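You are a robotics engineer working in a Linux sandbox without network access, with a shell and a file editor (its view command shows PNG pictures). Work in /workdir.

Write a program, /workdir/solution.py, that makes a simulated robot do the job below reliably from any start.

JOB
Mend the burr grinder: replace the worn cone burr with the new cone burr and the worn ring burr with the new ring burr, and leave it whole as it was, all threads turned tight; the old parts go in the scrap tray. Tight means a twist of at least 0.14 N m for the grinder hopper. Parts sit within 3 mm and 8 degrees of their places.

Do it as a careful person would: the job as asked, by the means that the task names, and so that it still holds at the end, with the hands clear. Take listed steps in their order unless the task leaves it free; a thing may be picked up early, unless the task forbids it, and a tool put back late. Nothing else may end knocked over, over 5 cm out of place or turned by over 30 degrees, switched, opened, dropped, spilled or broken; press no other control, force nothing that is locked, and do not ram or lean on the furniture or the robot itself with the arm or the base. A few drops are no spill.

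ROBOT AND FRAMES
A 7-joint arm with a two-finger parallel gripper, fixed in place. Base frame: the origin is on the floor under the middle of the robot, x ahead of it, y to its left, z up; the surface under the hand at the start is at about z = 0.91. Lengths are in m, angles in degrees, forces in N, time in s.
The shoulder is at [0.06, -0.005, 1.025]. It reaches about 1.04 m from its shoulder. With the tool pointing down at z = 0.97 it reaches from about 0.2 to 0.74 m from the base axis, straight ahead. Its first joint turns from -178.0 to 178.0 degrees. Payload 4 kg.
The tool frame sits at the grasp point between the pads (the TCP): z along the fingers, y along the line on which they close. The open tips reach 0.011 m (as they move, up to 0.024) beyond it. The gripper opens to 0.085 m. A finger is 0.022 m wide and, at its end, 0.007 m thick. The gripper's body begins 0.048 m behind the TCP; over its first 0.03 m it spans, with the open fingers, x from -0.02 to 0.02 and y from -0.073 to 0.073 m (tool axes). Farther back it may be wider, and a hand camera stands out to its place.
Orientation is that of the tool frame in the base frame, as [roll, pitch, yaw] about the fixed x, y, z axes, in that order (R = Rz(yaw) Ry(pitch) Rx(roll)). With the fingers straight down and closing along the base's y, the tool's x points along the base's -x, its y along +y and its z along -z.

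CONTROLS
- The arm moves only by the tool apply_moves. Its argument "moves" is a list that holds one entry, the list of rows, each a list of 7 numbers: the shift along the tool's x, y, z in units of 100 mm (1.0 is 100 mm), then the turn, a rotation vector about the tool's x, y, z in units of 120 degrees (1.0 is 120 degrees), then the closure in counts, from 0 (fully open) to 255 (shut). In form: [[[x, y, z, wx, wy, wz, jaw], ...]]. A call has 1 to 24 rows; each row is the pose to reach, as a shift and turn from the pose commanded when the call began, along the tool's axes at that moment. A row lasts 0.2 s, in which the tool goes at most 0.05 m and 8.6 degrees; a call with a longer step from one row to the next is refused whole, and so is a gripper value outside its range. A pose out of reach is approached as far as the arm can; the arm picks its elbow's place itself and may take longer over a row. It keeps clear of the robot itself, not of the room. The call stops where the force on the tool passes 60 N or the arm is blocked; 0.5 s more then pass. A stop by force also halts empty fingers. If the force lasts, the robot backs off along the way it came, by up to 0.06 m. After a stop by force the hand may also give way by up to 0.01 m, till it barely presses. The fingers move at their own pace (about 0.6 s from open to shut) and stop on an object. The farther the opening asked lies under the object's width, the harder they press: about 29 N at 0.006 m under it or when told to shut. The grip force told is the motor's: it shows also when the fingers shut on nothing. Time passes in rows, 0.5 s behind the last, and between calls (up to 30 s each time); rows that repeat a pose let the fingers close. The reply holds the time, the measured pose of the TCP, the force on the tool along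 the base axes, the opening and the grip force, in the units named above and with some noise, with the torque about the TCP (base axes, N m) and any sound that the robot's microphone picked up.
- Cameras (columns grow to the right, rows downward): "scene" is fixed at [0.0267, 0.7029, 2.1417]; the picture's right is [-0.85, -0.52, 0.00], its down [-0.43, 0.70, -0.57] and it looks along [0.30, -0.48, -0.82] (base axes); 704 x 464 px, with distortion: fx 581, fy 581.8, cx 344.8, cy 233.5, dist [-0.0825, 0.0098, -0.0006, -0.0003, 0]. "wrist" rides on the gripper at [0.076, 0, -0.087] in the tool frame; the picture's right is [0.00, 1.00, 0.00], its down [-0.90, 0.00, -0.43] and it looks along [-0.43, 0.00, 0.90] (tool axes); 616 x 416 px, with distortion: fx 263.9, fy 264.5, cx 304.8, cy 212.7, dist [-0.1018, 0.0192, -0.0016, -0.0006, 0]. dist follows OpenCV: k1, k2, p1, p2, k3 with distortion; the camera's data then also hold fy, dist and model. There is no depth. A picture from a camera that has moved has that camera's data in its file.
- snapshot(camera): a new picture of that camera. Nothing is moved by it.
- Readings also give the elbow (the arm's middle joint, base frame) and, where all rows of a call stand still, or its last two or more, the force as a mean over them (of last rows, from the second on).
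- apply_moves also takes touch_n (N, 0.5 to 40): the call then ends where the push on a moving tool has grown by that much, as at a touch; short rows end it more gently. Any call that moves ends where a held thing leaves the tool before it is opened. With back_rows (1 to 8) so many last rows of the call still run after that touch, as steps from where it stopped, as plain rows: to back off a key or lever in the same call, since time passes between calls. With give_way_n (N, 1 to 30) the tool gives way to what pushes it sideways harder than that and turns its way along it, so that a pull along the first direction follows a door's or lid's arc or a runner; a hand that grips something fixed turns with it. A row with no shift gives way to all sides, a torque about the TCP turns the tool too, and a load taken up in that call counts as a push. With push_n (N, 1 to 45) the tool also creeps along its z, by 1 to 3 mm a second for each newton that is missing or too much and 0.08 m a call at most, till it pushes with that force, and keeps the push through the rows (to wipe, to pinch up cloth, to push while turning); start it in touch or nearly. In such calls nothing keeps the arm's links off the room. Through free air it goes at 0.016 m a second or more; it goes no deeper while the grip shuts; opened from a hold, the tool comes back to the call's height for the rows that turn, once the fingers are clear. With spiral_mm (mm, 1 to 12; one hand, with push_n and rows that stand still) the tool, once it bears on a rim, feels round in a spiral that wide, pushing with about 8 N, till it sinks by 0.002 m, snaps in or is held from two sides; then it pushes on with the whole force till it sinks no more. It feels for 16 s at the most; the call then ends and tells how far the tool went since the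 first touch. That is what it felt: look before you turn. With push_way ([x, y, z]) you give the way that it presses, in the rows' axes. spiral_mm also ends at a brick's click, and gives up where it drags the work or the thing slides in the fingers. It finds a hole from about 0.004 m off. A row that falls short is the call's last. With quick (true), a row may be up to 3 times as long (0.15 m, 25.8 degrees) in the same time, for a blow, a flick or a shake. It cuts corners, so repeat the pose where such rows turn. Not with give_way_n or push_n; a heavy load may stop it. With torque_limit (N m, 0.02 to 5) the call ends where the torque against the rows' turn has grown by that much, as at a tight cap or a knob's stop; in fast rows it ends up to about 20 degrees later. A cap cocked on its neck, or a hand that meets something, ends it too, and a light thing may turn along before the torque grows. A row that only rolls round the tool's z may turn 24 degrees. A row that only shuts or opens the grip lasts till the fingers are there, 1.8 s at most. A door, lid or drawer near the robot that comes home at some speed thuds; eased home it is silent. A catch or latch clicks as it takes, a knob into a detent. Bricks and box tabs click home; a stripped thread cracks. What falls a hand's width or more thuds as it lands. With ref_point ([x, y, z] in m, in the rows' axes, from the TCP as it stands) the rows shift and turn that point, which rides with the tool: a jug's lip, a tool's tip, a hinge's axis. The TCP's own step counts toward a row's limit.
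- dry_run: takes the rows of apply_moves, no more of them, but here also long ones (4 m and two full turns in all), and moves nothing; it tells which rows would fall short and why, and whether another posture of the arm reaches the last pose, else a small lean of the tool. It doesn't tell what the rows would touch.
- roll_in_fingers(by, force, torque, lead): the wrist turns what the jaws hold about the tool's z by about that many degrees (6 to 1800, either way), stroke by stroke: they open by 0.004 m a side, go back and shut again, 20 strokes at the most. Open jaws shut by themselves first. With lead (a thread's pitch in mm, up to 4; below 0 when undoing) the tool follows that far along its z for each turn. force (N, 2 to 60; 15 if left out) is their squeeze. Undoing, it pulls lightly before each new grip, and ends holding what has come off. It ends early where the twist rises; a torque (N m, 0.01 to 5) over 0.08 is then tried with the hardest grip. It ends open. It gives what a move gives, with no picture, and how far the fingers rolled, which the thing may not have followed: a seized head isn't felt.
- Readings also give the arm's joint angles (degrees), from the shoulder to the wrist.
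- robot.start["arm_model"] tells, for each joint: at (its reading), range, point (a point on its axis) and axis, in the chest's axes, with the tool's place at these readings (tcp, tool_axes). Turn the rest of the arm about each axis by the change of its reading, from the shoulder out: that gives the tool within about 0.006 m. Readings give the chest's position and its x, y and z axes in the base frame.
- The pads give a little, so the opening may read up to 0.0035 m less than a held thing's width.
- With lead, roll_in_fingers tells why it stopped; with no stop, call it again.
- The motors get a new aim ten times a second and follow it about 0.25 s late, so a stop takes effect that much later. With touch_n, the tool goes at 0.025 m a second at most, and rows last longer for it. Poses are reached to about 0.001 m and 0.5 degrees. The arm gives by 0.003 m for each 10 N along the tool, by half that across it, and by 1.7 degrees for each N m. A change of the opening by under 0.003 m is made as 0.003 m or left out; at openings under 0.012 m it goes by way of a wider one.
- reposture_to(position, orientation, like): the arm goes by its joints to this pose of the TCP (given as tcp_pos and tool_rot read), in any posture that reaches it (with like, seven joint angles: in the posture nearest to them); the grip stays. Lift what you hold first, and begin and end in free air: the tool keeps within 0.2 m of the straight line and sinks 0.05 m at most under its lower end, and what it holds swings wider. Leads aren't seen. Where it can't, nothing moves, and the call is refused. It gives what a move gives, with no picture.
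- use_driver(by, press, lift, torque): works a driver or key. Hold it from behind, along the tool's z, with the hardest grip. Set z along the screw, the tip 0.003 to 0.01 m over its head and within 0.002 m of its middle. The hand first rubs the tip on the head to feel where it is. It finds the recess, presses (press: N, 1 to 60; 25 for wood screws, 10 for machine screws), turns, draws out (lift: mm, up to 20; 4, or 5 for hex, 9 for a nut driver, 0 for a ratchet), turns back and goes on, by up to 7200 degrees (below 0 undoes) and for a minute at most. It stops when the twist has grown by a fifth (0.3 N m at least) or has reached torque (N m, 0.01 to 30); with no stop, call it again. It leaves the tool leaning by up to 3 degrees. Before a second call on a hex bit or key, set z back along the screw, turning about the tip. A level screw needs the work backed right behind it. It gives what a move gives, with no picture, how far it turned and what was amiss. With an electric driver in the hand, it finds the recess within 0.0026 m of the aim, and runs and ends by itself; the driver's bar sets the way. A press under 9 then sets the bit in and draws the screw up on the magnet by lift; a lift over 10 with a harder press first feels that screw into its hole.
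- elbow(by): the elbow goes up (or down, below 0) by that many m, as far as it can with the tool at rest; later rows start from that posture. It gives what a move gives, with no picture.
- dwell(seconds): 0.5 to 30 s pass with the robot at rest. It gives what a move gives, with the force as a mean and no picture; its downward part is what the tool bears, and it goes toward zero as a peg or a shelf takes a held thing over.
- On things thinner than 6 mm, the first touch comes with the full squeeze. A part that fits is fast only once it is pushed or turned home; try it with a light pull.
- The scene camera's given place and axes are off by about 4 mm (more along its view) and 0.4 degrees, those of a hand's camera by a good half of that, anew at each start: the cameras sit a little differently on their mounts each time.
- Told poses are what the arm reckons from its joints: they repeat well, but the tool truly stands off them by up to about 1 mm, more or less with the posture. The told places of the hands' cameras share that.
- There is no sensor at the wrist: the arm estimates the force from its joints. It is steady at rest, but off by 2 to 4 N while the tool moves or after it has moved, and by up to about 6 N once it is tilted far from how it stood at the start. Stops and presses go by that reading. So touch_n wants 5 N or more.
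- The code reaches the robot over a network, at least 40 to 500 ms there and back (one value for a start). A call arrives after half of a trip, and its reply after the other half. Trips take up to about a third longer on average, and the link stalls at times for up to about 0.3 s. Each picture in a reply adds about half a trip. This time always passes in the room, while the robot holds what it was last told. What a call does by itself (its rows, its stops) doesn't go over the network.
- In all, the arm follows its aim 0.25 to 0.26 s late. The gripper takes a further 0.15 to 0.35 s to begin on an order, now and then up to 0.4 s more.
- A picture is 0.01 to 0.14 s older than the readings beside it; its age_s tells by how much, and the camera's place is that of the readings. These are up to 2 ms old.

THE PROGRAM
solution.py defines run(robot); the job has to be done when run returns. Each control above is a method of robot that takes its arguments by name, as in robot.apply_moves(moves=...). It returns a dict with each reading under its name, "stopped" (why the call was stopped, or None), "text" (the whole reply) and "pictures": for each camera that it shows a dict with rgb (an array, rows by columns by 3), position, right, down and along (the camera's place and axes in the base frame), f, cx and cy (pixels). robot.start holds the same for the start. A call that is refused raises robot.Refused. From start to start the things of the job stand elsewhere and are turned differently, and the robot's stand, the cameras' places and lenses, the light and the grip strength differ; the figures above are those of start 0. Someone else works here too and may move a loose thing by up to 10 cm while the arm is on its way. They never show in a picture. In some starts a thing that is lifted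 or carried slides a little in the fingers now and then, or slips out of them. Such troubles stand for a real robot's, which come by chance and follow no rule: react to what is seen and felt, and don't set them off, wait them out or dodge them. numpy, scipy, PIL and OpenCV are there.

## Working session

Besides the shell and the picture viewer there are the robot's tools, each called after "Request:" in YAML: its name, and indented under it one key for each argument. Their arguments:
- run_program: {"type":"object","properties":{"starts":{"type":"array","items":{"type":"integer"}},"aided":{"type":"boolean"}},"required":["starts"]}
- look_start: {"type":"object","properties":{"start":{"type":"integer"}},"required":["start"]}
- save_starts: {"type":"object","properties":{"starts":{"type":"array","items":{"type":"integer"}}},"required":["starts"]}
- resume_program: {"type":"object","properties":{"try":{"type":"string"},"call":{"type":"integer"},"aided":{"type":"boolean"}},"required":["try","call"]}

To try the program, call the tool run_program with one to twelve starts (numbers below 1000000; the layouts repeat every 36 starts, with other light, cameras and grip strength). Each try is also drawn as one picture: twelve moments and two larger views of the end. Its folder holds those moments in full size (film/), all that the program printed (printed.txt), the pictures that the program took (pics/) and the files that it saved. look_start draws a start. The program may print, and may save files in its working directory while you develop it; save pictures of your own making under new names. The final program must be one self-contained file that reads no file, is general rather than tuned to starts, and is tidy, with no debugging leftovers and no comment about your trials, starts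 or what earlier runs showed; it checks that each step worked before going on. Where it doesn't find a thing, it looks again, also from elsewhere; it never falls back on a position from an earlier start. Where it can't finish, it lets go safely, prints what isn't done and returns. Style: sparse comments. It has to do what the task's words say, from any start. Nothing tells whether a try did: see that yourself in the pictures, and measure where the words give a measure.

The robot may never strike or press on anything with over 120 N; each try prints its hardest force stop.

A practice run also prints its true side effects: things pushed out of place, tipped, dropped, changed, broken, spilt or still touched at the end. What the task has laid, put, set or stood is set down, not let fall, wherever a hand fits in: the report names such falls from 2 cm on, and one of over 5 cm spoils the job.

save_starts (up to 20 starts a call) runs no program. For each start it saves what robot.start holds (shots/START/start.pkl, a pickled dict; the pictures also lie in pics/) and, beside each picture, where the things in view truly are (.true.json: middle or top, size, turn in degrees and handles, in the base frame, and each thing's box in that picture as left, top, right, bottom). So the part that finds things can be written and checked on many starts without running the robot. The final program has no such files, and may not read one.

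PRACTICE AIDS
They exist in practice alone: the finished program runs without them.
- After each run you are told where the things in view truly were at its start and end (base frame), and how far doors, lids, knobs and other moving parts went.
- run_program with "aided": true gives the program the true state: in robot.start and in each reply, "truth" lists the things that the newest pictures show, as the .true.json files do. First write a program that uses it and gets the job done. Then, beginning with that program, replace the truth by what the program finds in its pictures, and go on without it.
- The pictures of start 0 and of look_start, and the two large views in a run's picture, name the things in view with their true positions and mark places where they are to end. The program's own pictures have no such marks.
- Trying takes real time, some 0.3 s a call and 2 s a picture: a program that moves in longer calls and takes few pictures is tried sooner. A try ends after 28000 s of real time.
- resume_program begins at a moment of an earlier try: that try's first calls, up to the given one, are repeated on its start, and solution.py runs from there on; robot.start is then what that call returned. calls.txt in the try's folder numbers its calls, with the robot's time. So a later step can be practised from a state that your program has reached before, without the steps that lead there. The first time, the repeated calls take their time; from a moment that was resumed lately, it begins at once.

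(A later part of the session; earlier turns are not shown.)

Request:
run_program:
  starts: [4,7,9,12,13,23,28,32,11,14,15,16]
  aided: true

```text
start 4: the program ran to its end; ended at 623 s after 265 calls; force stops 0; side effects: none; picture: runs/019_start4/film.png
truly, at the start (base frame, m): new cone burr middle [0.576, 0.251, 0.932], turned -96.0 degrees; new ring burr middle [0.245, 0.192, 0.923], turned -78.0 degrees; grinder hopper middle [0.45, 0.05, 1.099], turned -90.0 degrees; scrap tray top [0.404, -0.176, 0.914], turned -83.0 degrees; burr grinder middle [0.438, 0.05, 0.994], turned -90.0 degrees; spares pad middle [0.38, 0.25, 0.912], turned -90.0 degrees; scrap tray middle [0.404, -0.176, 0.924], turned -83.0 degrees; grinder leaflet middle [0.66, -0.025, 1.043], turned -85.0 degrees
truly, at the end (base frame, m): new cone burr middle [0.45, 0.05, 1.082], turned -29.0 degrees; new ring burr middle [0.451, 0.05, 1.073], turned -92.0 degrees; grinder hopper middle [0.45, 0.05, 1.099], turned -144.0 degrees; worn cone burr middle [0.409, -0.21, 0.936], turned -11.0 degrees; worn ring burr middle [0.403, -0.149, 0.927], turned 156.0 degrees; scrap tray top [0.404, -0.177, 0.914], turned -83.0 degrees; burr grinder middle [0.438, 0.05, 0.994], turned -90.0 degrees; grinder leaflet middle [0.66, -0.025, 1.043], turned -85.0 degrees; spares pad middle [0.38, 0.25, 0.912], turned -90.0 degrees; scrap tray middle [0.404, -0.177, 0.924], turned -83.0 degrees
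truly, parts that move: tap lever turns from 0 (shut) to 40 (open) degrees: 0 at the start, 0 to 0 on the way, 0 at the end; tap spout turns from 0 (shut) to 60 (open) degrees: 0 at the start, 0 to 0 on the way, 0 at the end
The grinder is mended.
265 calls !! Mishap in take: the new cone burr is no longer where it was seen|!! Mishap in take: the new cone burr is no longer where it was seen

start 7: the program ran to its end; ended at 634 s after 249 calls; force stops 0; side effects: none; picture: runs/019_start7/film.png
truly, at the start (base frame, m): new cone burr middle [0.292, 0.247, 0.935], turned 108.0 degrees; new ring burr middle [0.469, 0.334, 0.923], turned -35.0 degrees; grinder hopper middle [0.45, 0.1, 1.099], turned -90.0 degrees; scrap tray top [0.439, -0.111, 0.914], turned -88.0 degrees; scrap tray middle [0.439, -0.111, 0.924], turned -88.0 degrees; burr grinder middle [0.438, 0.1, 0.994], turned -90.0 degrees; grinder leaflet middle [0.649, 0.155, 1.043], turned -86.0 degrees
truly, at the end (base frame, m): new cone burr middle [0.45, 0.1, 1.082], turned 150.0 degrees; new ring burr middle [0.45, 0.1, 1.073], turned -93.0 degrees; grinder hopper middle [0.45, 0.1, 1.099], turned -147.0 degrees; worn cone burr middle [0.44, -0.142, 0.936], turned -1.0 degrees; worn ring burr middle [0.437, -0.081, 0.927], turned 168.0 degrees; scrap tray top [0.439, -0.111, 0.914], turned -88.0 degrees; burr grinder middle [0.438, 0.1, 0.994], turned -90.0 degrees; grinder leaflet middle [0.649, 0.155, 1.043], turned -86.0 degrees; scrap tray middle [0.439, -0.111, 0.924], turned -88.0 degrees; spares pad middle [0.308, 0.301, 0.912], turned -127.0 degrees
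truly, parts that move: tap spout turns from 0 (shut) to 60 (open) degrees: 0 at the start, 0 to 0 on the way, 0 at the end; tap lever turns from 0 (shut) to 40 (open) degrees: 0 at the start, 0 to 0 on the way, 0 at the end
The grinder is mended.
249 calls

start 9: the program ran to its end; ended at 557 s after 266 calls; force stops 0; side effects: none; picture: runs/019_start9/film.png
truly, at the start (base frame, m): new cone burr middle [0.468, -0.282, 0.932], turned 80.0 degrees; new ring burr middle [0.273, -0.164, 0.923], turned 165.0 degrees; grinder hopper middle [0.283, -0.354, 1.099], turned -135.0 degrees; worn cone burr middle [0.283, -0.354, 1.082], turned -135.0 degrees; worn ring burr middle [0.283, -0.354, 1.073], turned -135.0 degrees; scrap tray top [0.165, -0.471, 0.914], turned -133.0 degrees; spares pad middle [0.375, -0.163, 0.912], turned -135.0 degrees; burr grinder middle [0.274, -0.345, 0.994], turned -135.0 degrees
truly, at the end (base frame, m): new cone burr middle [0.283, -0.353, 1.082], turned 105.0 degrees; new ring burr middle [0.282, -0.354, 1.073], turned -137.0 degrees; grinder hopper middle [0.283, -0.354, 1.099], turned 4.0 degrees; worn cone burr middle [0.148, -0.491, 0.936], turned -37.0 degrees; worn ring burr middle [0.19, -0.445, 0.927], turned 151.0 degrees; scrap tray top [0.165, -0.471, 0.914], turned -133.0 degrees; burr grinder middle [0.274, -0.345, 0.994], turned -135.0 degrees; grinder leaflet middle [0.333, -0.573, 1.043], turned -138.0 degrees; scrap tray middle [0.165, -0.471, 0.924], turned -133.0 degrees; spares pad middle [0.375, -0.163, 0.912], turned -135.0 degrees
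truly, parts that move: tap lever turns from 0 (shut) to 40 (open) degrees: 0 at the start, 0 to 0 on the way, 0 at the end; tap spout turns from 0 (shut) to 60 (open) degrees: 0 at the start, 0 to 0 on the way, 0 at the end
The grinder is mended.
266 calls !! Mishap in find_grinder: the arm fell short|!! Mishap in untwist: the arm fell short|!! Mishap in untwist: the arm fell short|!! Mishap in untwist: the arm fell short|!! Mishap in untwist: the arm fell short|!! Mishap in cross: a part slipped out of the fingers

start 12: the program ran to its end; ended at 765 s after 356 calls; force stops 0; side effects: none; picture: runs/019_start12/film.png
truly, at the start (base frame, m): new cone burr middle [0.564, 0.108, 0.936], turned -70.0 degrees; new ring burr middle [0.603, 0.23, 0.923], turned -33.0 degrees; grinder hopper middle [0.55, -0.05, 1.099], turned -90.0 degrees; scrap tray top [0.46, -0.224, 0.914], turned -79.0 degrees; burr grinder middle [0.538, -0.05, 0.994], turned -90.0 degrees; spares pad middle [0.527, 0.147, 0.912], turned -114.0 degrees; scrap tray middle [0.46, -0.224, 0.924], turned -79.0 degrees; grinder leaflet middle [0.772, -0.035, 1.043], turned -94.0 degrees
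truly, at the end (base frame, m): new cone burr middle [0.55, -0.05, 1.082], turned -30.0 degrees; new ring burr middle [0.55, -0.05, 1.073], turned -92.0 degrees; grinder hopper middle [0.55, -0.05, 1.099], turned -153.0 degrees; worn cone burr middle [0.467, -0.254, 0.936], turned 28.0 degrees; worn ring burr middle [0.454, -0.193, 0.927], turned -165.0 degrees; scrap tray top [0.46, -0.224, 0.914], turned -79.0 degrees; burr grinder middle [0.538, -0.05, 0.994], turned -90.0 degrees; grinder leaflet middle [0.772, -0.035, 1.043], turned -94.0 degrees; scrap tray middle [0.46, -0.224, 0.924], turned -79.0 degrees; spares pad middle [0.527, 0.147, 0.912], turned -114.0 degrees
truly, parts that move: tap spout turns from 0 (shut) to 60 (open) degrees: 0 at the start, 0 to 0 on the way, 0 at the end; tap lever turns from 0 (shut) to 40 (open) degrees: 0 at the start, 0 to 0 on the way, 0 at the end
The grinder is mended.
356 calls !! Mishap in fit_ring: the new ring burr does not find its slots|!! Mishap in fit_ring: the new ring burr does not find its slots|!! Mishap in cross: a part slipped out of the fingers|!! Mishap in fit_ring: the new ring burr does not find its slots

start 13: the program ran to its end; ended at 661 s after 307 calls; force stops 0; side effects: none; picture: runs/019_start13/film.png
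truly, at the start (base frame, m): new cone burr middle [0.547, 0.219, 0.932], turned 137.0 degrees; new ring burr middle [0.355, 0.198, 0.927], turned 56.0 degrees; grinder hopper middle [0.5, 0.0, 1.099], turned -90.0 degrees; scrap tray top [0.481, -0.239, 0.914], turned -114.0 degrees; burr grinder middle [0.488, 0.0, 0.994], turned -90.0 degrees; spares pad middle [0.368, 0.196, 0.912], turned -75.0 degrees; grinder leaflet middle [0.693, 0.016, 1.043], turned -94.0 degrees; scrap tray middle [0.481, -0.239, 0.924], turned -114.0 degrees
truly, at the end (base frame, m): new ring burr middle [0.355, 0.198, 0.927], turned 56.0 degrees; grinder hopper middle [0.331, -0.138, 0.949], turned 6.0 degrees; worn ring burr middle [0.494, -0.21, 0.927], turned -16.0 degrees; scrap tray top [0.481, -0.239, 0.914], turned -114.0 degrees; spares pad middle [0.368, 0.196, 0.912], turned -75.0 degrees; burr grinder middle [0.488, 0.0, 0.994], turned -90.0 degrees
truly, parts that move: tap lever turns from 0 (shut) to 40 (open) degrees: 0 at the start, 0 to 0 on the way, 0 at the end; tap spout turns from 0 (shut) to 60 (open) degrees: 0 at the start, 0 to 0 on the way, 0 at the end
Stopped because the new cone burr is not in sight. Not done: fit the new cone burr; fit the new ring burr; screw on the hopper.
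307 calls !! Mishap in fit_cone: the new cone burr does not sit on its shaft|!! Lost in find: the new cone burr is not in sight|!! Lost in find: the new cone burr is not in sight

start 23: the program ran to its end; ended at 668 s after 275 calls; force stops 0; side effects: none; picture: runs/019_start23/film.png
truly, at the start (base frame, m): new cone burr middle [0.34, 0.057, 0.932], turned 151.0 degrees; new ring burr middle [0.359, 0.189, 0.927], turned -121.0 degrees; grinder hopper middle [0.45, -0.05, 1.099], turned -90.0 degrees; scrap tray top [0.427, -0.249, 0.914], turned -88.0 degrees; burr grinder middle [0.438, -0.05, 0.994], turned -90.0 degrees; spares pad middle [0.37, 0.189, 0.912], turned -80.0 degrees; scrap tray middle [0.427, -0.249, 0.924], turned -88.0 degrees; grinder leaflet middle [0.655, -0.152, 1.043], turned -96.0 degrees
truly, at the end (base frame, m): new cone burr middle [0.45, -0.05, 1.082], turned 150.0 degrees; new ring burr middle [0.45, -0.05, 1.073], turned -93.0 degrees; grinder hopper middle [0.45, -0.05, 1.099], turned -155.0 degrees; worn cone burr middle [0.423, -0.286, 0.924], turned 98.0 degrees; worn ring burr middle [0.425, -0.22, 0.927], turned -171.0 degrees; scrap tray top [0.427, -0.25, 0.914], turned -89.0 degrees; burr grinder middle [0.437, -0.05, 0.994], turned -90.0 degrees; grinder leaflet middle [0.664, -0.152, 1.043], turned -95.0 degrees; scrap tray middle [0.427, -0.25, 0.924], turned -89.0 degrees; spares pad middle [0.37, 0.189, 0.912], turned -80.0 degrees
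truly, parts that move: tap lever turns from 0 (shut) to 40 (open) degrees: 0 at the start, 0 to 0 on the way, 0 at the end
The grinder is mended.
275 calls !! SOUND thud|!! Mishap in cross: a part slipped out of the fingers|!! MOVED grinder leaflet [0.656, -0.152, 1.043] -96.0 -> [0.663, -0.153, 1.043] -95.0

start 28: the program ran to its end; ended at 575 s after 262 calls; force stops 0; side effects: none; picture: runs/019_start28/film.png
truly, at the start (base frame, m): new cone burr middle [0.304, 0.078, 0.932], turned 50.0 degrees; new ring burr middle [0.263, 0.27, 0.923], turned 180.0 degrees; grinder hopper middle [0.45, 0.0, 1.099], turned -90.0 degrees; scrap tray top [0.438, -0.18, 0.914], turned -72.0 degrees; burr grinder middle [0.438, 0.0, 0.994], turned -90.0 degrees; spares pad middle [0.38, 0.2, 0.912], turned -90.0 degrees; scrap tray middle [0.438, -0.18, 0.924], turned -72.0 degrees; grinder leaflet middle [0.658, -0.025, 1.043], turned -87.0 degrees
truly, at the end (base frame, m): new cone burr middle [0.45, 0.0, 1.082], turned 89.0 degrees; new ring burr middle [0.45, 0.0, 1.073], turned 87.0 degrees; grinder hopper middle [0.45, 0.0, 1.099], turned -146.0 degrees; worn cone burr middle [0.445, -0.21, 0.936], turned 21.0 degrees; worn ring burr middle [0.427, -0.152, 0.927], turned -152.0 degrees; scrap tray top [0.438, -0.18, 0.914], turned -72.0 degrees; burr grinder middle [0.437, 0.0, 0.994], turned -90.0 degrees; grinder leaflet middle [0.658, -0.025, 1.043], turned -87.0 degrees; scrap tray middle [0.438, -0.18, 0.924], turned -72.0 degrees; spares pad middle [0.38, 0.2, 0.912], turned -90.0 degrees
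The grinder is mended.
262 calls !! Mishap in take: the new cone burr is no longer where it was seen|!! Mishap in take: the new ring burr is no longer where it was seen

start 32: the program ran to its end; ended at 526 s after 251 calls; force stops 0; side effects: none; picture: runs/019_start32/film.png
truly, at the start (base frame, m): new cone burr middle [0.689, -0.254, 0.932], turned -158.0 degrees; new ring burr middle [0.461, -0.095, 0.926], turned -2.0 degrees; grinder hopper middle [0.46, -0.318, 1.099], turned -135.0 degrees; scrap tray top [0.306, -0.455, 0.914], turned -142.0 degrees; spares pad middle [0.552, -0.127, 0.912], turned -135.0 degrees; burr grinder middle [0.451, -0.309, 0.994], turned -135.0 degrees
truly, at the end (base frame, m): new cone burr middle [0.459, -0.318, 1.082], turned -135.0 degrees; new ring burr middle [0.459, -0.319, 1.073], turned 45.0 degrees; grinder hopper middle [0.46, -0.318, 1.099], turned 162.0 degrees; worn cone burr middle [0.284, -0.476, 0.936], turned 120.0 degrees; worn ring burr middle [0.332, -0.437, 0.927], turned 127.0 degrees; scrap tray top [0.306, -0.455, 0.914], turned -142.0 degrees; burr grinder middle [0.451, -0.309, 0.994], turned -135.0 degrees; grinder leaflet middle [0.553, -0.515, 1.043], turned -142.0 degrees; scrap tray middle [0.306, -0.455, 0.924], turned -142.0 degrees; spares pad middle [0.552, -0.127, 0.912], turned -135.0 degrees
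truly, parts that move: tap lever turns from 0 (shut) to 40 (open) degrees: 0 at the start, 0 to 0 on the way, 0 at the end; tap spout turns from 0 (shut) to 60 (open) degrees: 0 at the start, 0 to 0 on the way, 0 at the end
The grinder is mended.
251 calls

start 11: the program ran to its end; ended at 570 s after 273 calls; force stops 0; side effects: none; picture: runs/019_start11/film.png
truly, at the start (base frame, m): new cone burr middle [0.497, -0.333, 0.932], turned 21.0 degrees; new ring burr middle [0.344, -0.147, 0.927], turned -6.0 degrees; grinder hopper middle [0.354, -0.354, 1.099], turned -135.0 degrees; worn cone burr middle [0.354, -0.354, 1.082], turned -135.0 degrees; worn ring burr middle [0.354, -0.354, 1.073], turned -135.0 degrees; scrap tray top [0.228, -0.47, 0.914], turned -126.0 degrees; spares pad middle [0.387, -0.177, 0.912], turned -134.0 degrees; burr grinder middle [0.345, -0.345, 0.994], turned -135.0 degrees; tap spout middle [0.922, -0.068, 1.182], turned to 0.0 degrees (shut 0.0, open 60.0)
truly, at the end (base frame, m): new cone burr middle [0.354, -0.353, 1.082], turned 45.0 degrees; new ring burr middle [0.353, -0.354, 1.073], turned 44.0 degrees; grinder hopper middle [0.354, -0.354, 1.099], turned 167.0 degrees; worn cone burr middle [0.208, -0.497, 0.936], turned -38.0 degrees; worn ring burr middle [0.245, -0.446, 0.927], turned 168.0 degrees; scrap tray top [0.228, -0.47, 0.914], turned -126.0 degrees; burr grinder middle [0.345, -0.345, 0.994], turned -135.0 degrees; grinder leaflet middle [0.405, -0.595, 1.043], turned -134.0 degrees; scrap tray middle [0.228, -0.47, 0.924], turned -126.0 degrees; spares pad middle [0.387, -0.178, 0.912], turned -134.0 degrees
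truly, parts that move: tap spout turns from 0 (shut) to 60 (open) degrees: 0 at the start, 0 to 0 on the way, 0 at the end; sink unit cupboard door turns from 0 (shut) to 94 (open) degrees: 0 at the start, 0 to 0 on the way, 0 at the end
The grinder is mended.
273 calls !! Mishap in take: the new cone burr is no longer where it was seen

start 14: the program ran to its end; ended at 513 s after 221 calls; force stops 0; side effects: none; picture: runs/019_start14/film.png
truly, at the start (base frame, m): new cone burr middle [0.515, 0.241, 0.932], turned -74.0 degrees; new ring burr middle [0.575, 0.329, 0.923], turned -76.0 degrees; grinder hopper middle [0.45, 0.1, 1.099], turned -90.0 degrees; scrap tray top [0.467, -0.113, 0.914], turned -112.0 degrees; scrap tray middle [0.467, -0.113, 0.924], turned -112.0 degrees; burr grinder middle [0.438, 0.1, 0.994], turned -90.0 degrees; grinder leaflet middle [0.683, 0.046, 1.043], turned -90.0 degrees
truly, at the end (base frame, m): new cone burr middle [0.45, 0.1, 1.082], turned -29.0 degrees; new ring burr middle [0.45, 0.1, 1.073], turned -93.0 degrees; grinder hopper middle [0.45, 0.1, 1.099], turned -155.0 degrees; worn cone burr middle [0.454, -0.141, 0.936], turned -40.0 degrees; worn ring burr middle [0.477, -0.083, 0.927], turned 148.0 degrees; scrap tray top [0.467, -0.113, 0.914], turned -112.0 degrees; burr grinder middle [0.438, 0.1, 0.994], turned -90.0 degrees; grinder leaflet middle [0.683, 0.046, 1.043], turned -90.0 degrees; scrap tray middle [0.467, -0.113, 0.924], turned -112.0 degrees; spares pad middle [0.38, 0.3, 0.912], turned -90.0 degrees
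truly, parts that move: tap lever turns from 0 (shut) to 40 (open) degrees: 0 at the start, 0 to 0 on the way, 0 at the end
The grinder is mended.
221 calls

start 15: the program ran to its end; ended at 617 s after 282 calls; force stops 0; side effects: none; picture: runs/019_start15/film.png
truly, at the start (base frame, m): new cone burr middle [0.297, 0.366, 0.932], turned -167.0 degrees; new ring burr middle [0.222, 0.275, 0.923], turned 50.0 degrees; grinder hopper middle [0.424, 0.354, 1.099], turned -45.0 degrees; scrap tray top [0.455, 0.151, 0.914], turned -36.0 degrees; scrap tray middle [0.455, 0.151, 0.924], turned -36.0 degrees; burr grinder middle [0.415, 0.345, 0.994], turned -45.0 degrees; grinder leaflet middle [0.552, 0.504, 1.043], turned -42.0 degrees
truly, at the end (base frame, m): new cone burr middle [0.297, 0.366, 0.932], turned -167.0 degrees; new ring burr middle [0.222, 0.275, 0.923], turned 50.0 degrees; grinder hopper middle [0.547, 0.27, 0.949], turned 40.0 degrees; worn cone burr middle [0.482, 0.133, 0.936], turned 58.0 degrees; worn ring burr middle [0.432, 0.17, 0.927], turned -135.0 degrees; scrap tray top [0.455, 0.151, 0.914], turned -36.0 degrees; burr grinder middle [0.415, 0.345, 0.994], turned -45.0 degrees; spares pad middle [0.233, 0.445, 0.912], turned -45.0 degrees; grinder leaflet middle [0.552, 0.504, 1.043], turned -42.0 degrees; scrap tray middle [0.455, 0.151, 0.924], turned -36.0 degrees
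truly, parts that move: sink unit cupboard door turns from 0 (shut) to 94 (open) degrees: 0 at the start, 0 to 0 on the way, 0 at the end
Stopped because a finger met something beside the new cone burr. Not done: fit the new cone burr; fit the new ring burr; screw on the hopper.
282 calls !! Mishap in take: a finger met something beside the new cone burr|!! Mishap in take: a finger met something beside the new cone burr|!! Mishap in take: a finger met something beside the new cone burr|!! Mishap in take: a finger met something beside the new cone burr|!! Mishap in take: a finger met something beside the new cone burr|!! Mishap in take: a finger met something beside the new cone burr|!! Mishap in take: a finger met something beside the new cone burr|!! Mishap in take: a finger met something beside the new cone burr

start 16: the program ran to its end; ended at 532 s after 230 calls; force stops 0; side effects: none; picture: runs/019_start16/film.png
truly, at the start (base frame, m): new cone burr middle [0.324, 0.22, 0.935], turned -105.0 degrees; new ring burr middle [0.444, 0.29, 0.926], turned 31.0 degrees; grinder hopper middle [0.45, 0.1, 1.099], turned -90.0 degrees; scrap tray top [0.394, -0.107, 0.914], turned -95.0 degrees; grinder leaflet middle [0.635, -0.004, 1.043], turned -89.0 degrees; scrap tray middle [0.394, -0.107, 0.924], turned -95.0 degrees; burr grinder middle [0.438, 0.1, 0.994], turned -90.0 degrees; spares pad middle [0.407, 0.234, 0.912], turned -89.0 degrees
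truly, at the end (base frame, m): new cone burr middle [0.208, 0.185, 0.92], turned -74.0 degrees; new ring burr middle [0.444, 0.29, 0.926], turned 31.0 degrees; grinder hopper middle [0.318, 0.342, 0.949], turned 68.0 degrees; worn cone burr middle [0.39, -0.137, 0.936], turned 157.0 degrees; worn ring burr middle [0.397, -0.077, 0.927], turned 162.0 degrees; scrap tray top [0.394, -0.107, 0.914], turned -95.0 degrees; spares pad middle [0.407, 0.234, 0.912], turned -89.0 degrees; burr grinder middle [0.438, 0.1, 0.994], turned -90.0 degrees; scrap tray middle [0.394, -0.107, 0.924], turned -95.0 degrees; grinder leaflet middle [0.635, -0.004, 1.043], turned -89.0 degrees
truly, parts that move: sink unit cupboard door turns from 0 (shut) to 94 (open) degrees: 0 at the start, 0 to 0 on the way, 0 at the end
Could not withdraw: the arm fell short.
Stopped because the arm fell short. Not done: fit the new cone burr; fit the new ring burr; screw on the hopper.
230 calls !! Mishap in scrap: the tray is no longer where it was seen|!! Mishap in cross: a part slipped out of the fingers|!! Mishap in cross: a part slipped out of the fingers|!! Mishap in cross: the arm fell short|!! Mishap in cross: the arm fell short|!! Mishap in cross: the arm fell short|!! Mishap in cross: the arm fell short|!! Mishap in cross: the arm fell short|!! Mishap in cross: the arm fell short|!! Mishap in let_go: the arm fell short
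```

```bash
cd /workdir && cat > dev/tr.sh <<'E'
#!/bin/bash
# tr.sh run from to [exclude]
awk -v a=$2 -v b=$3 '{ if (substr($0,1,4) ~ /[0-9]/) n=substr($0,1,4)+0; if (n>=a && n<=b) print }' /workdir/runs/$1/trace.txt | grep -vE "${4:-find_tray}" | sed 's/  */ /g; s/the force on the tool changed by as much as was asked; th[a-z]*//; s/apply_moves //; s/tilt \[-*0.0, -*0.0\]//' | cut -c1-${5:-150}
E
chmod +x dev/tr.sh; dev/tr.sh 019_start16 60 235 'find_tray|new ring|hopper \['; echo; dev/tr.sh 019_start9 0 30
```

```text
 62 177.0 look_at_seat: G[0.1, -0.2] dz -0.7 sharp 0.82; grinder [450.2, 100.0] yaw -0.7 err [-0.3, 0.0] -0.7
 62 177.0 take worn ring burr
 64 184.0 cross: G[0.1, 0.6] z1127.9 twist 176  w67.9 wall 139 j1 0 j3 -18
 67 188.7 take: G[0.2, 0.4] z1093.8 twist 176 tilt [0, 0] w43.1 load [-0.2, 0.0, 33.8]
 69 194.1 cross: G[-51.6, -177.5] z997.4 twist 100  w43.1 wall 129 j1 -10 j3 4
 70 194.1 tray_under: True
 71 197.3 . {'touch_n': 6} row 10: the force on the tool changed by as much as was asked; t [397.2, -76.4, 958.0] 
 71 197.3 lower: False G[-51.0, -176.9] z958.0 twist 100  w43.1 miss 10.2
 72 198.5 set_aside
 74 201.8 cross: G[-201.0, -288.0] z1003.7 twist 180  w43.1 wall 23 j1 -27 j3 17
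 76 205.8 . {'touch_n': 6} row 6:  [245.9, -185.5, 953.9] 
 76 205.8 lower: False G[-200.9, -287.8] z953.9 twist 180  w43.1 miss 10.1
 79 213.0 cross: G[-217.6, 155.6] z1003.3 twist 180  w43.1 wall 173 j1 25 j3 -33
 81 217.0 . {'touch_n': 6} row 6:  [235.2, 258.4, 953.4] 
 81 217.0 lower: True G[-217.1, 155.9] z953.4 twist 180  w43.1 miss 9.6
 83 219.8 set_aside: G[-216.8, 156.2] z1008.8 twist 180  w58.9
 83 219.8 !! Mishap in scrap: the tray is no longer where it was seen
 83 219.8 recover
 84 221.9 scrap worn ring burr 
 84 221.9 find worn ring burr
 86 227.9 cross: G[-216.9, 155.2] z1170.0 twist 315  w85.3 wall 154 j1 23 j3 -33
 94 240.1 survey: at G[-216.6, 155.4] z1105 
 worn ring burr [235.0, 258.1, 923.0] tilt 0>0 sc 1.77 steady err [0.0, 0.1, 0.0] true tilt 0 yaw -45.0
 new cone burr [318.0, 220.1, 932.0] tilt 0>0 sc 0.82 steady err [-6.0, 0.1, -3.0] true tilt 14 yaw -105.0
 94 240.1 seek_tray
 96 252.4 cross: G[-89.9, -190.0] z1169.8 twist 45  w85.3 wall 134 j1 -10 j3 8
 103 263.4 take worn ring burr
 105 269.7 cross: G[-217.9, 155.8] z1169.9 twist 184  w68.5 wall 173 j1 29 j3 -28
 110 279.9 take: G[-217.3, 155.5] z943.8 twist 184 tilt [0, 0] w43.7 load [0.2, -0.0, 33.8]
 113 288.0 cross: G[-51.1, -177.4] z998.4 twist 100  w43.7 wall 130 j1 -4 j3 10
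 115 289.0 tray_under: True
 116 292.7 . {'touch_n': 6} row 12: the force on the tool changed by as much as was asked; t [397.6, -76.7, 947.9] 
 116 292.7 lower: True G[-50.6, -177.2] z947.9 twist 100  w43.7 miss 0.1
 118 295.4 scrap worn cone burr 
 118 295.4 take worn cone burr
 121 302.5 cross: G[-0.0, 0.2] z1141.4 twist 176  w38.1 wall 139 j1 8 j3 -8
 124 306.8 take: G[-0.1, -0.1] z1110.3 twist 176 tilt [0, 0] w13.6 load [0.2, -0.1, 50.3]
 126 312.2 cross: G[-57.4, -238.7] z1014.1 twist 100  w13.6 wall 65 j1 -8 j3 18
 127 312.2 tray_under: True
 128 315.9 . {'touch_n': 6} row 12: the force on the tool changed by as much as was asked; t [390.6, -137.4, 964.4] 
 128 315.9 lower: True G[-56.8, -238.0] z964.4 twist 100  w13.6 miss 0.1
 130 318.6 fit_cone
 130 318.6 find new cone burr
 133 325.6 cross: G[-134.6, 119.2] z1105.6 twist 45  w85.3 wall 234 j1 31 j3 -10
 140 336.6 survey: at G[-133.2, 118.7] z1106 
 new cone burr [322.2, 218.5, 933.7] tilt 10>151 sc 0.68 err [-1.8, -1.5, -1.3] true tilt 14 yaw -105.0
 140 336.6 take new cone burr
 142 345.3 cross: G[-132.1, 118.4] z1105.0 twist 290  w37.5 wall 212 j1 19 j3 -23
 147 353.4 take: G[-132.1, 119.0] z962.3 twist 290 tilt [0, 0] w13.6 load [-6.8, 0.0, 50.3]
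 147 353.4 set_aside
 149 358.6 cross: G[-206.3, 118.5] z1016.0 twist 180 tilt [-0.0, 10.0] w13.6 wall 219 j1 20 j3 -25
 151 363.1 . {'touch_n': 6} row 9:  [245.0, 221.1, 959.2] 
 151 363.1 lower: True G[-206.8, 118.7] z959.2 twist 180 tilt [-0.0, 10.0] w13.6 miss -1.5
 153 365.9 set_aside: G[-212.8, 111.2] z1014.0 twist 180 tilt [-0.0, 10.0] w30.1
 153 365.9 find new cone burr
 156 373.9 cross: G[-206.1, 120.0] z1104.8 twist 315  w85.3 wall 192 j1 33 j3 -16
 163 384.7 survey: at G[-205.8, 120.2] z1104 
 new cone burr [245.7, 221.5, 932.0] tilt 0>0 sc 0.86 steady err [0.7, 0.5, 0.0] true tilt 0 yaw 152.0
 163 384.7 take new cone burr
 165 396.1 cross: G[-206.2, 119.6] z1105.0 twist 180  w37.5 wall 203 j1 27 j3 -21
 170 404.6 take: G[-205.7, 119.4] z960.1 twist 180 tilt [0, 0] w13.6 load [-0.3, -0.1, 50.1]
 171 406.2 . {} row 3: the held thing left the tool; the commanded pose is now t [245.3, 221.2, 1015.4] 
 171 406.2 !! Mishap in cross: a part slipped out of the fingers
 171 406.2 recover
 173 409.8 fit_cone
 173 409.8 find new cone burr
 175 416.1 cross: G[-205.8, 118.9] z1169.7 twist 45  w85.3 wall 228 j1 21 j3 -26
 183 428.2 survey: at G[-206.2, 119.6] z1105 
 new cone burr [243.3, 176.9, 920.2] tilt 99>-92 sc 0.70 err [0.3, 0.9, 0.2] true tilt 98 yaw -177.0
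 184 436.5 cross: G[-197.5, 84.9] z1105.1 twist 315  w85.3 wall 213 j1 28 j3 -14
 191 447.3 survey: at G[-197.1, 85.4] z1105 
 new cone burr [244.5, 175.3, 921.1] tilt 101>-93 sc 0.68 err [1.5, -0.7, 1.1] true tilt 98 yaw -177.0
 191 447.3 take new cone burr
 193 456.2 cross: G[-207.6, 55.1] z1105.9 twist 46 tilt [0.0, -32.0] w37.5 wall 247 j1 2 j3 3
 197 464.7 take: G[-207.7, 55.0] z938.0 twist 46 tilt [0, -32] w17.7 load [-26.9, -0.0, 31.7]
 197 464.7 set_aside
 198 466.1 . {} row 3: the held thing left the tool; the commanded pose is now t [243.6, 157.0, 992.7] 
 198 466.1 !! Mishap in cross: a part slipped out of the fingers
 198 466.1 recover
 200 469.9 fit_cone
 200 469.9 find new cone burr
 202 473.3 cross: G[-195.7, 83.8] z1170.1 twist 45  w85.3 wall 249 j1 6 j3 -32
 210 485.6 survey: at G[-195.9, 83.7] z1105 
 new cone burr [245.6, 169.3, 922.0] tilt 104>-84 sc 0.75 err [2.6, -1.7, 2.0] true tilt 98 yaw -169.0
 210 485.6 take new cone burr
 213 501.9 cross: G[-203.1, 48.8] z1105.0 twist 57 tilt [0.0, -32.0] w38.4 wall 242 j1 -1 j3 2
 217 510.6 take: G[-203.5, 48.7] z938.8 twist 57 tilt [0, -32] w13.6 load [-27.5, 0.0, 31.0]
 217 510.6 set_aside
 220 519.7 !! Mishap in cross: the arm fell short
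 220 519.7 recover
 220 519.7 set_aside
 221 520.7 !! Mishap in cross: the arm fell short
 221 520.7 recover
 221 520.7 set_aside
 222 521.8 !! Mishap in cross: the arm fell short
 222 521.8 recover
 222 521.8 set_aside
 223 522.8 !! Mishap in cross: the arm fell short
 223 522.8 recover
 223 522.8 set_aside
 224 523.9 !! Mishap in cross: the arm fell short
 224 523.9 recover
 224 523.9 set_aside
 225 525.0 !! Mishap in cross: the arm fell short
 225 525.0 let_go
 230 532.1 !! Mishap in let_go: the arm fell short

 0 0.0 find_grinder
 6 6.6 untwist: [-97.4, -16.2, -73.9, 72.5, -16.7, 111.2, -162.1]
 9 10.7 !! Mishap in find_grinder: the arm fell short
 9 10.7 recover
 10 11.5 find_grinder
 11 12.3 !! Mishap in untwist: the arm fell short
 11 12.3 recover
 12 13.2 find_grinder
 13 13.9 !! Mishap in untwist: the arm fell short
 13 13.9 recover
 14 14.7 find_grinder
 15 15.5 !! Mishap in untwist: the arm fell short
 15 15.5 recover
 16 16.4 find_grinder
 17 17.2 !! Mishap in untwist: the arm fell short
 17 17.2 recover
 18 18.0 find_grinder
 24 31.7 untwist: [-85.2, 0.8, -46.7, 71.7, 0.3, 108.4, -150.6]
```

```bash
cd /workdir && dev/tr.sh 019_start13 100 165 'find_tray|new ring|hopper \['; echo; dev/tr.sh 019_start15 95 135 'find_tray|hopper \['; echo;  dev/tr.sh 019_start12 130 320 'find_tray|hopper \[|cross:|press: \(5, 8, -12.*z 110[3-5]'
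```

```text
 106 236.2 survey: at G[44.9, 219.4] z1105 
 new cone burr [545.5, 218.9, 932.0] tilt 0>0 sc 0.68 steady err [-1.5, -0.1, 0.0] true tilt 0 yaw 137.0
 106 236.2 take new cone burr
 108 247.0 cross: G[44.5, 218.9] z1104.9 twist 176  w38.4 wall 119 j1 14 j3 -23
 113 254.0 take: G[43.9, 218.9] z959.4 twist 176 tilt [0, 0] w14.0 load [0.3, 0.1, 49.4]
 115 258.5 cross: G[0.3, -0.6] z1144.7 twist 270  w14.0 wall 189 j1 -24 j3 -38
 118 261.7 . {'touch_n': 5} row 6:  [499.4, -0.4, 1119.3] 
 119 261.7 onto_seat: G[-0.2, -0.8] z1119.3 twist 270  w14.0 h 9.9 true: off [0.5, 0.0] h 10.0 tilt 1 yaw -152.0
 120 264.4 press: (5, 8, -12, 0.0007) z 1109.1 yaw 258.0 f [0.0, -4.0, 3.8] t [-0.01, 0.21, 0.04]
 121 267.0 press: (8, 10) z 1109.1 yaw 258.0 f [-0.3, -4.3, 7.3] t [0.01, 0.24, 0.01]
 121 267.0 work_in: None G[-0.1, -1.2] z1109.1 twist 258  w13.6 h -0.3
 122 269.5 press: (5, 10, -28) z 1108.8 yaw 230.0 f [0.9, -2.0, 4.2] t [0.12, -0.03, 0.16]
 123 271.1 press: (5, 5, 11) z 1108.9 yaw 241.0 f [1.5, 1.0, 3.8] t [-0.07, 0.19, -0.07]
 128 278.8 cross: G[0.4, 0.1] z1163.7 twist 315  w85.3 wall 210 j1 -27 j3 -46
 136 289.0 look_at_seat: G[26.9, -29.0] dz 12.1 sharp 0.52; grinder [499.6, 0.4] yaw -0.4 err [-0.9, 0.4] -0.4
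 136 289.0 sits: False new cone burr [500.2, 1.3, 1081.5] tilt 0>165 sc 0.68 steady err [0.2, 1.3, -0.5] true tilt 0 yaw -150.0
 136 289.0 !! Mishap in fit_cone: the new cone burr does not sit on its shaft
 136 289.0 recover
 137 290.8 fit_cone
 137 290.8 find new cone burr
 138 291.6 cross: G[0.6, 0.9] z1169.9 twist 45  w85.3 wall 195 j1 3 j3 4
 145 300.8 survey: at G[1.0, 0.4] z1170 
 146 311.5 cross: G[0.4, 0.9] z1169.7 twist 315  w85.3 wall 210 j1 -26 j3 -45
 153 320.7 survey: at G[-0.3, 0.0] z1170 
 154 332.2 cross: G[30.1, -160.6] z1169.5 twist 45  w85.3 wall 139 j1 -13 j3 13
 161 341.5 survey: at G[29.5, -160.4] z1170 
 162 350.3 cross: G[40.1, 180.9] z1169.9 twist 315  w85.3 wall 173 j1 4 j3 -47

 99 241.3 survey: at G[-79.0, 100.1] z1105 
 new ring burr [222.1, 276.7, 923.0] tilt 0>0 sc 1.79 steady err [0.1, 1.7, 0.0] true tilt 0 yaw 50.0
 new cone burr [295.2, 365.9, 932.0] tilt 0>0 sc 0.60 steady err [-1.8, -0.1, 0.0] true tilt 0 yaw -167.0
 99 241.3 take new cone burr
 101 251.1 cross: G[-80.8, 101.2] z1104.4 twist 263  w37.4 wall 183 j1 33 j3 -36
 105 257.1 . {'touch_n': 7} row 4:  [295.8, 366.3, 976.2] 
 105 257.1 !! Mishap in take: a finger met something beside the new cone burr
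 105 257.1 recover
 106 259.3 fit_cone
 106 259.3 find new cone burr
 108 263.1 cross: G[-80.4, 101.2] z1169.1 twist 315  w85.1 wall 212 j1 29 j3 -48
 115 273.0 survey: at G[-80.0, 100.9] z1170 
 new ring burr [221.7, 276.2, 923.0] tilt 0>0 sc 1.78 steady err [-0.3, 1.2, 0.0] true tilt 0 yaw 50.0
 new cone burr [296.4, 366.2, 932.0] tilt 0>0 sc 0.70 steady err [-0.6, 0.2, 0.0] true tilt 0 yaw -167.0
 116 280.6 cross: G[-79.5, 100.0] z1170.2 twist 45  w85.1 wall 237 j1 59 j3 2
 124 291.8 survey: at G[-79.6, 100.4] z1105 
 new ring burr [221.7, 276.1, 923.0] tilt 0>0 sc 1.79 steady err [-0.3, 1.1, 0.0] true tilt 0 yaw 50.0
 new cone burr [294.9, 366.5, 932.0] tilt 0>0 sc 0.62 steady err [-2.1, 0.5, 0.0] true tilt 0 yaw -167.0
 124 291.8 take new cone burr
 126 301.6 cross: G[-80.0, 102.1] z1105.3 twist 263  w38.1 wall 183 j1 33 j3 -37
 130 307.6 . {'touch_n': 7} row 4:  [295.4, 366.9, 976.1] 
 130 307.6 !! Mishap in take: a finger met something beside the new cone burr
 130 307.6 recover
 131 309.9 fit_cone
 131 309.9 find new cone burr
 133 313.7 cross: G[-80.3, 101.2] z1169.8 twist 315  w84.7 wall 212 j1 29 j3 -49

 137 310.3 look_at_seat: G[-0.1, 0.1] dz -5.1 sharp 0.46; grinder [550.0, -49.1] yaw -1.3 err [-0.5, 0.9] -1.3
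 137 310.3 sits: True new cone burr [550.0, -49.1, 1082.0] tilt 0>0 sc 0.00 steady err [-0.0, 0.9, 0.0] true tilt 0 yaw -30.0
 137 310.3 fit_ring
 137 310.3 find new ring burr
 146 324.9 survey: at G[46.1, 278.8] z1104 
 new ring burr [602.4, 230.9, 923.0] tilt 0>0 sc 1.79 steady err [-0.6, 0.9, 0.0] true tilt 0 yaw -33.0
 146 324.9 take new ring burr
 153 343.6 take: G[45.8, 281.1] z944.1 twist 177 tilt [0, 0] w43.6 load [0.4, -0.0, 34.1]
 161 354.8 . {'touch_n': 5} row 4:  [550.7, -49.4, 1104.1] 
 162 354.8 onto_seat: G[0.7, -0.3] z1104.1 twist 290  w43.6 h 10.0 true: off [0.5, 0.0] h 10.0 tilt 0 yaw 50.0
 169 370.6 . {'push_n': 5, 'torque_limit': 0.3} row 7: the torque grew by the amount asked; the commanded pose i [550.4, -49.5, 1103.9] 
 170 373.3 press: (8, 10) z 1103.9 yaw 204.1 f [-0.8, -1.7, 7.1] t [0.3, -0.09, 0.13]
 170 373.3 work_in: None G[0.6, -0.3] z1103.9 twist 210  w43.1 h 9.8
 170 373.3 !! Mishap in fit_ring: the new ring burr does not find its slots
 170 373.3 recover
 170 373.3 set_aside
 174 382.0 . {'touch_n': 6} row 8:  [390.0, 101.7, 943.7] 
 174 382.0 lower: True G[-163.3, 147.2] z943.7 twist 180  w43.1 miss -0.4
 176 384.5 set_aside: G[-163.6, 146.8] z998.7 twist 180  w58.7
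 177 386.7 fit_ring
 177 386.7 find new ring burr
 187 403.8 survey: at G[-162.8, 146.9] z1105 
 new ring burr [390.6, 101.8, 923.0] tilt 0>0 sc 1.75 steady err [-0.4, 0.8, 0.0] true tilt 0 yaw -38.0
 187 403.8 take new ring burr
 194 421.4 take: G[-163.0, 147.2] z943.9 twist 183 tilt [0, 0] w43.1 load [0.2, -0.0, 33.9]
 201 431.1 . {'touch_n': 5} row 2:  [550.1, -50.0, 1113.7] 
 202 431.1 onto_seat: G[0.1, -0.9] z1113.7 twist 290  w43.1 h 19.8 true: off [-0.5, -1.0] h 10.0 tilt 0 yaw 48.0
 203 433.6 press: (5, 8, -12, 0.0007) z 1113.8 yaw 272.3 f [-1.5, -1.7, 3.6] t [0.26, -0.38, -0.07]
 204 436.6 press: (5, 8, -12, 0.0007) z 1113.8 yaw 260.3 f [1.0, -1.6, 3.3] t [0.4, 0.05, 0.15]
 205 438.9 press: (5, 8, -12, 0.0007) z 1113.7 yaw 248.3 f [-2.6, -1.8, 3.1] t [0.2, -0.36, -0.1]
 206 441.3 . {'push_n': 5, 'torque_limit': 0.3} row 5: the torque grew by the amount asked; the commanded pose i [550.9, -49.6, 1113.4] 
 206 441.3 press: (5, 8, -12, 0.0007) z 1113.4 yaw 241.6 f [-1.0, 0.1, 3.1] t [0.05, -0.18, 0.28]
 207 444.0 press: (8, 10) z 1113.4 yaw 241.6 f [-0.5, -0.6, 7.0] t [0.06, 0.02, 0.24]
 207 444.0 work_in: None G[-0.1, -0.3] z1113.4 twist 247  w43.1 h 19.5
 207 444.0 !! Mishap in fit_ring: the new ring burr does not find its slots
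 207 444.0 recover
 207 444.0 set_aside
 209 448.0 . {} row 11: the held thing left the tool; the commanded pose is now [405.6, 92.0, 1003.7] 
 209 448.0 recover
 211 451.3 fit_ring
 211 451.3 find new ring burr
 221 468.9 survey: at G[-162.4, 147.7] z1105 
 new ring burr [417.9, 88.1, 923.0] tilt 0>0 sc 1.77 steady err [-1.1, 1.1, 0.0] true tilt 0 yaw -16.0
 221 468.9 take new ring burr
 228 486.5 take: G[-135.4, 134.5] z943.9 twist 176 tilt [0, 0] w44.0 load [0.3, -0.0, 33.9]
 236 497.3 . {'touch_n': 5} row 4:  [549.8, -49.8, 1103.7] 
 237 497.3 onto_seat: G[-0.2, -0.7] z1103.7 twist 290  w44.0 h 9.8 true: off [-0.5, 0.0] h 10.0 tilt 0 yaw 79.0
 248 523.8 . {'push_n': 5, 'torque_limit': 0.3} row 7: the torque grew by the amount asked; the commanded pose i [550.3, -50.1, 1103.1] 
 249 526.4 press: (8, 10) z 1103.1 yaw 155.6 f [-2.4, -2.1, 7.6] t [0.14, -0.2, 0.28]
 249 526.4 work_in: None G[0.1, -0.8] z1103.1 twist 161  w44.0 h 9.2
 249 526.4 !! Mishap in fit_ring: the new ring burr does not find its slots
 249 526.4 recover
 249 526.4 set_aside
 253 535.1 . {'touch_n': 6} row 9:  [389.4, 102.3, 943.0] 
 253 535.1 lower: True G[-163.9, 147.8] z943.0 twist 180  w44.0 miss -0.9
 255 537.7 set_aside: G[-163.8, 146.9] z998.5 twist 180  w60.1
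 256 539.9 fit_ring
 256 539.9 find new ring burr
 266 557.0 survey: at G[-163.6, 148.2] z1105 
 new ring burr [390.4, 102.4, 923.0] tilt 0>0 sc 1.75 steady err [-0.6, 0.4, 0.0] true tilt 0 yaw -10.0
 266 557.0 take new ring burr
 273 574.9 take: G[-163.1, 147.8] z944.1 twist 183 tilt [0, 0] w43.6 load [0.1, 0.0, 34.1]
 281 585.6 . {'touch_n': 5} row 4:  [549.5, -49.8, 1103.9] 
 282 585.6 onto_seat: G[-0.5, -0.7] z1103.9 twist 290  w43.6 h 9.8 true: off [-0.5, -1.0] h 10.0 tilt 0 yaw 74.0
 296 619.9 . {'push_n': 5, 'torque_limit': 0.3} row 8: the torque grew by the amount asked; the commanded pose i [549.8, -49.6, 1097.5] 
 296 619.9 press: (5, 8, -12, 0.0007) z 1097.5 yaw 119.6 f [-1.5, -2.0, 0.5] t [0.49, -0.36, 0.14]
 297 622.5 press: (8, 10) z 1093.5 yaw 119.6 f [-2.6, -0.8, 7.6] t [0.3, -0.42, 0.1]
 297 622.5 work_in: None G[0.1, -0.4] z1093.5 twist 125  w43.1 h -0.6
 310 641.2 look_at_seat: G[-0.1, -0.6] dz -4.0 sharp 0.62; grinder [550.0, -49.1] yaw -1.3 err [-0.5, 0.9] -1.3
 310 641.2 sits: True new ring burr [550.0, -49.1, 1073.0] tilt 0>0 sc 0.00 steady err [-0.0, 0.9, 0.0] true tilt 0 yaw -92.0
 310 641.2 fit_hopper
 310 641.2 find hopper
 319 655.0 survey: at G[-197.4, -19.7] z1105 
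 319 655.0 take hopper
```

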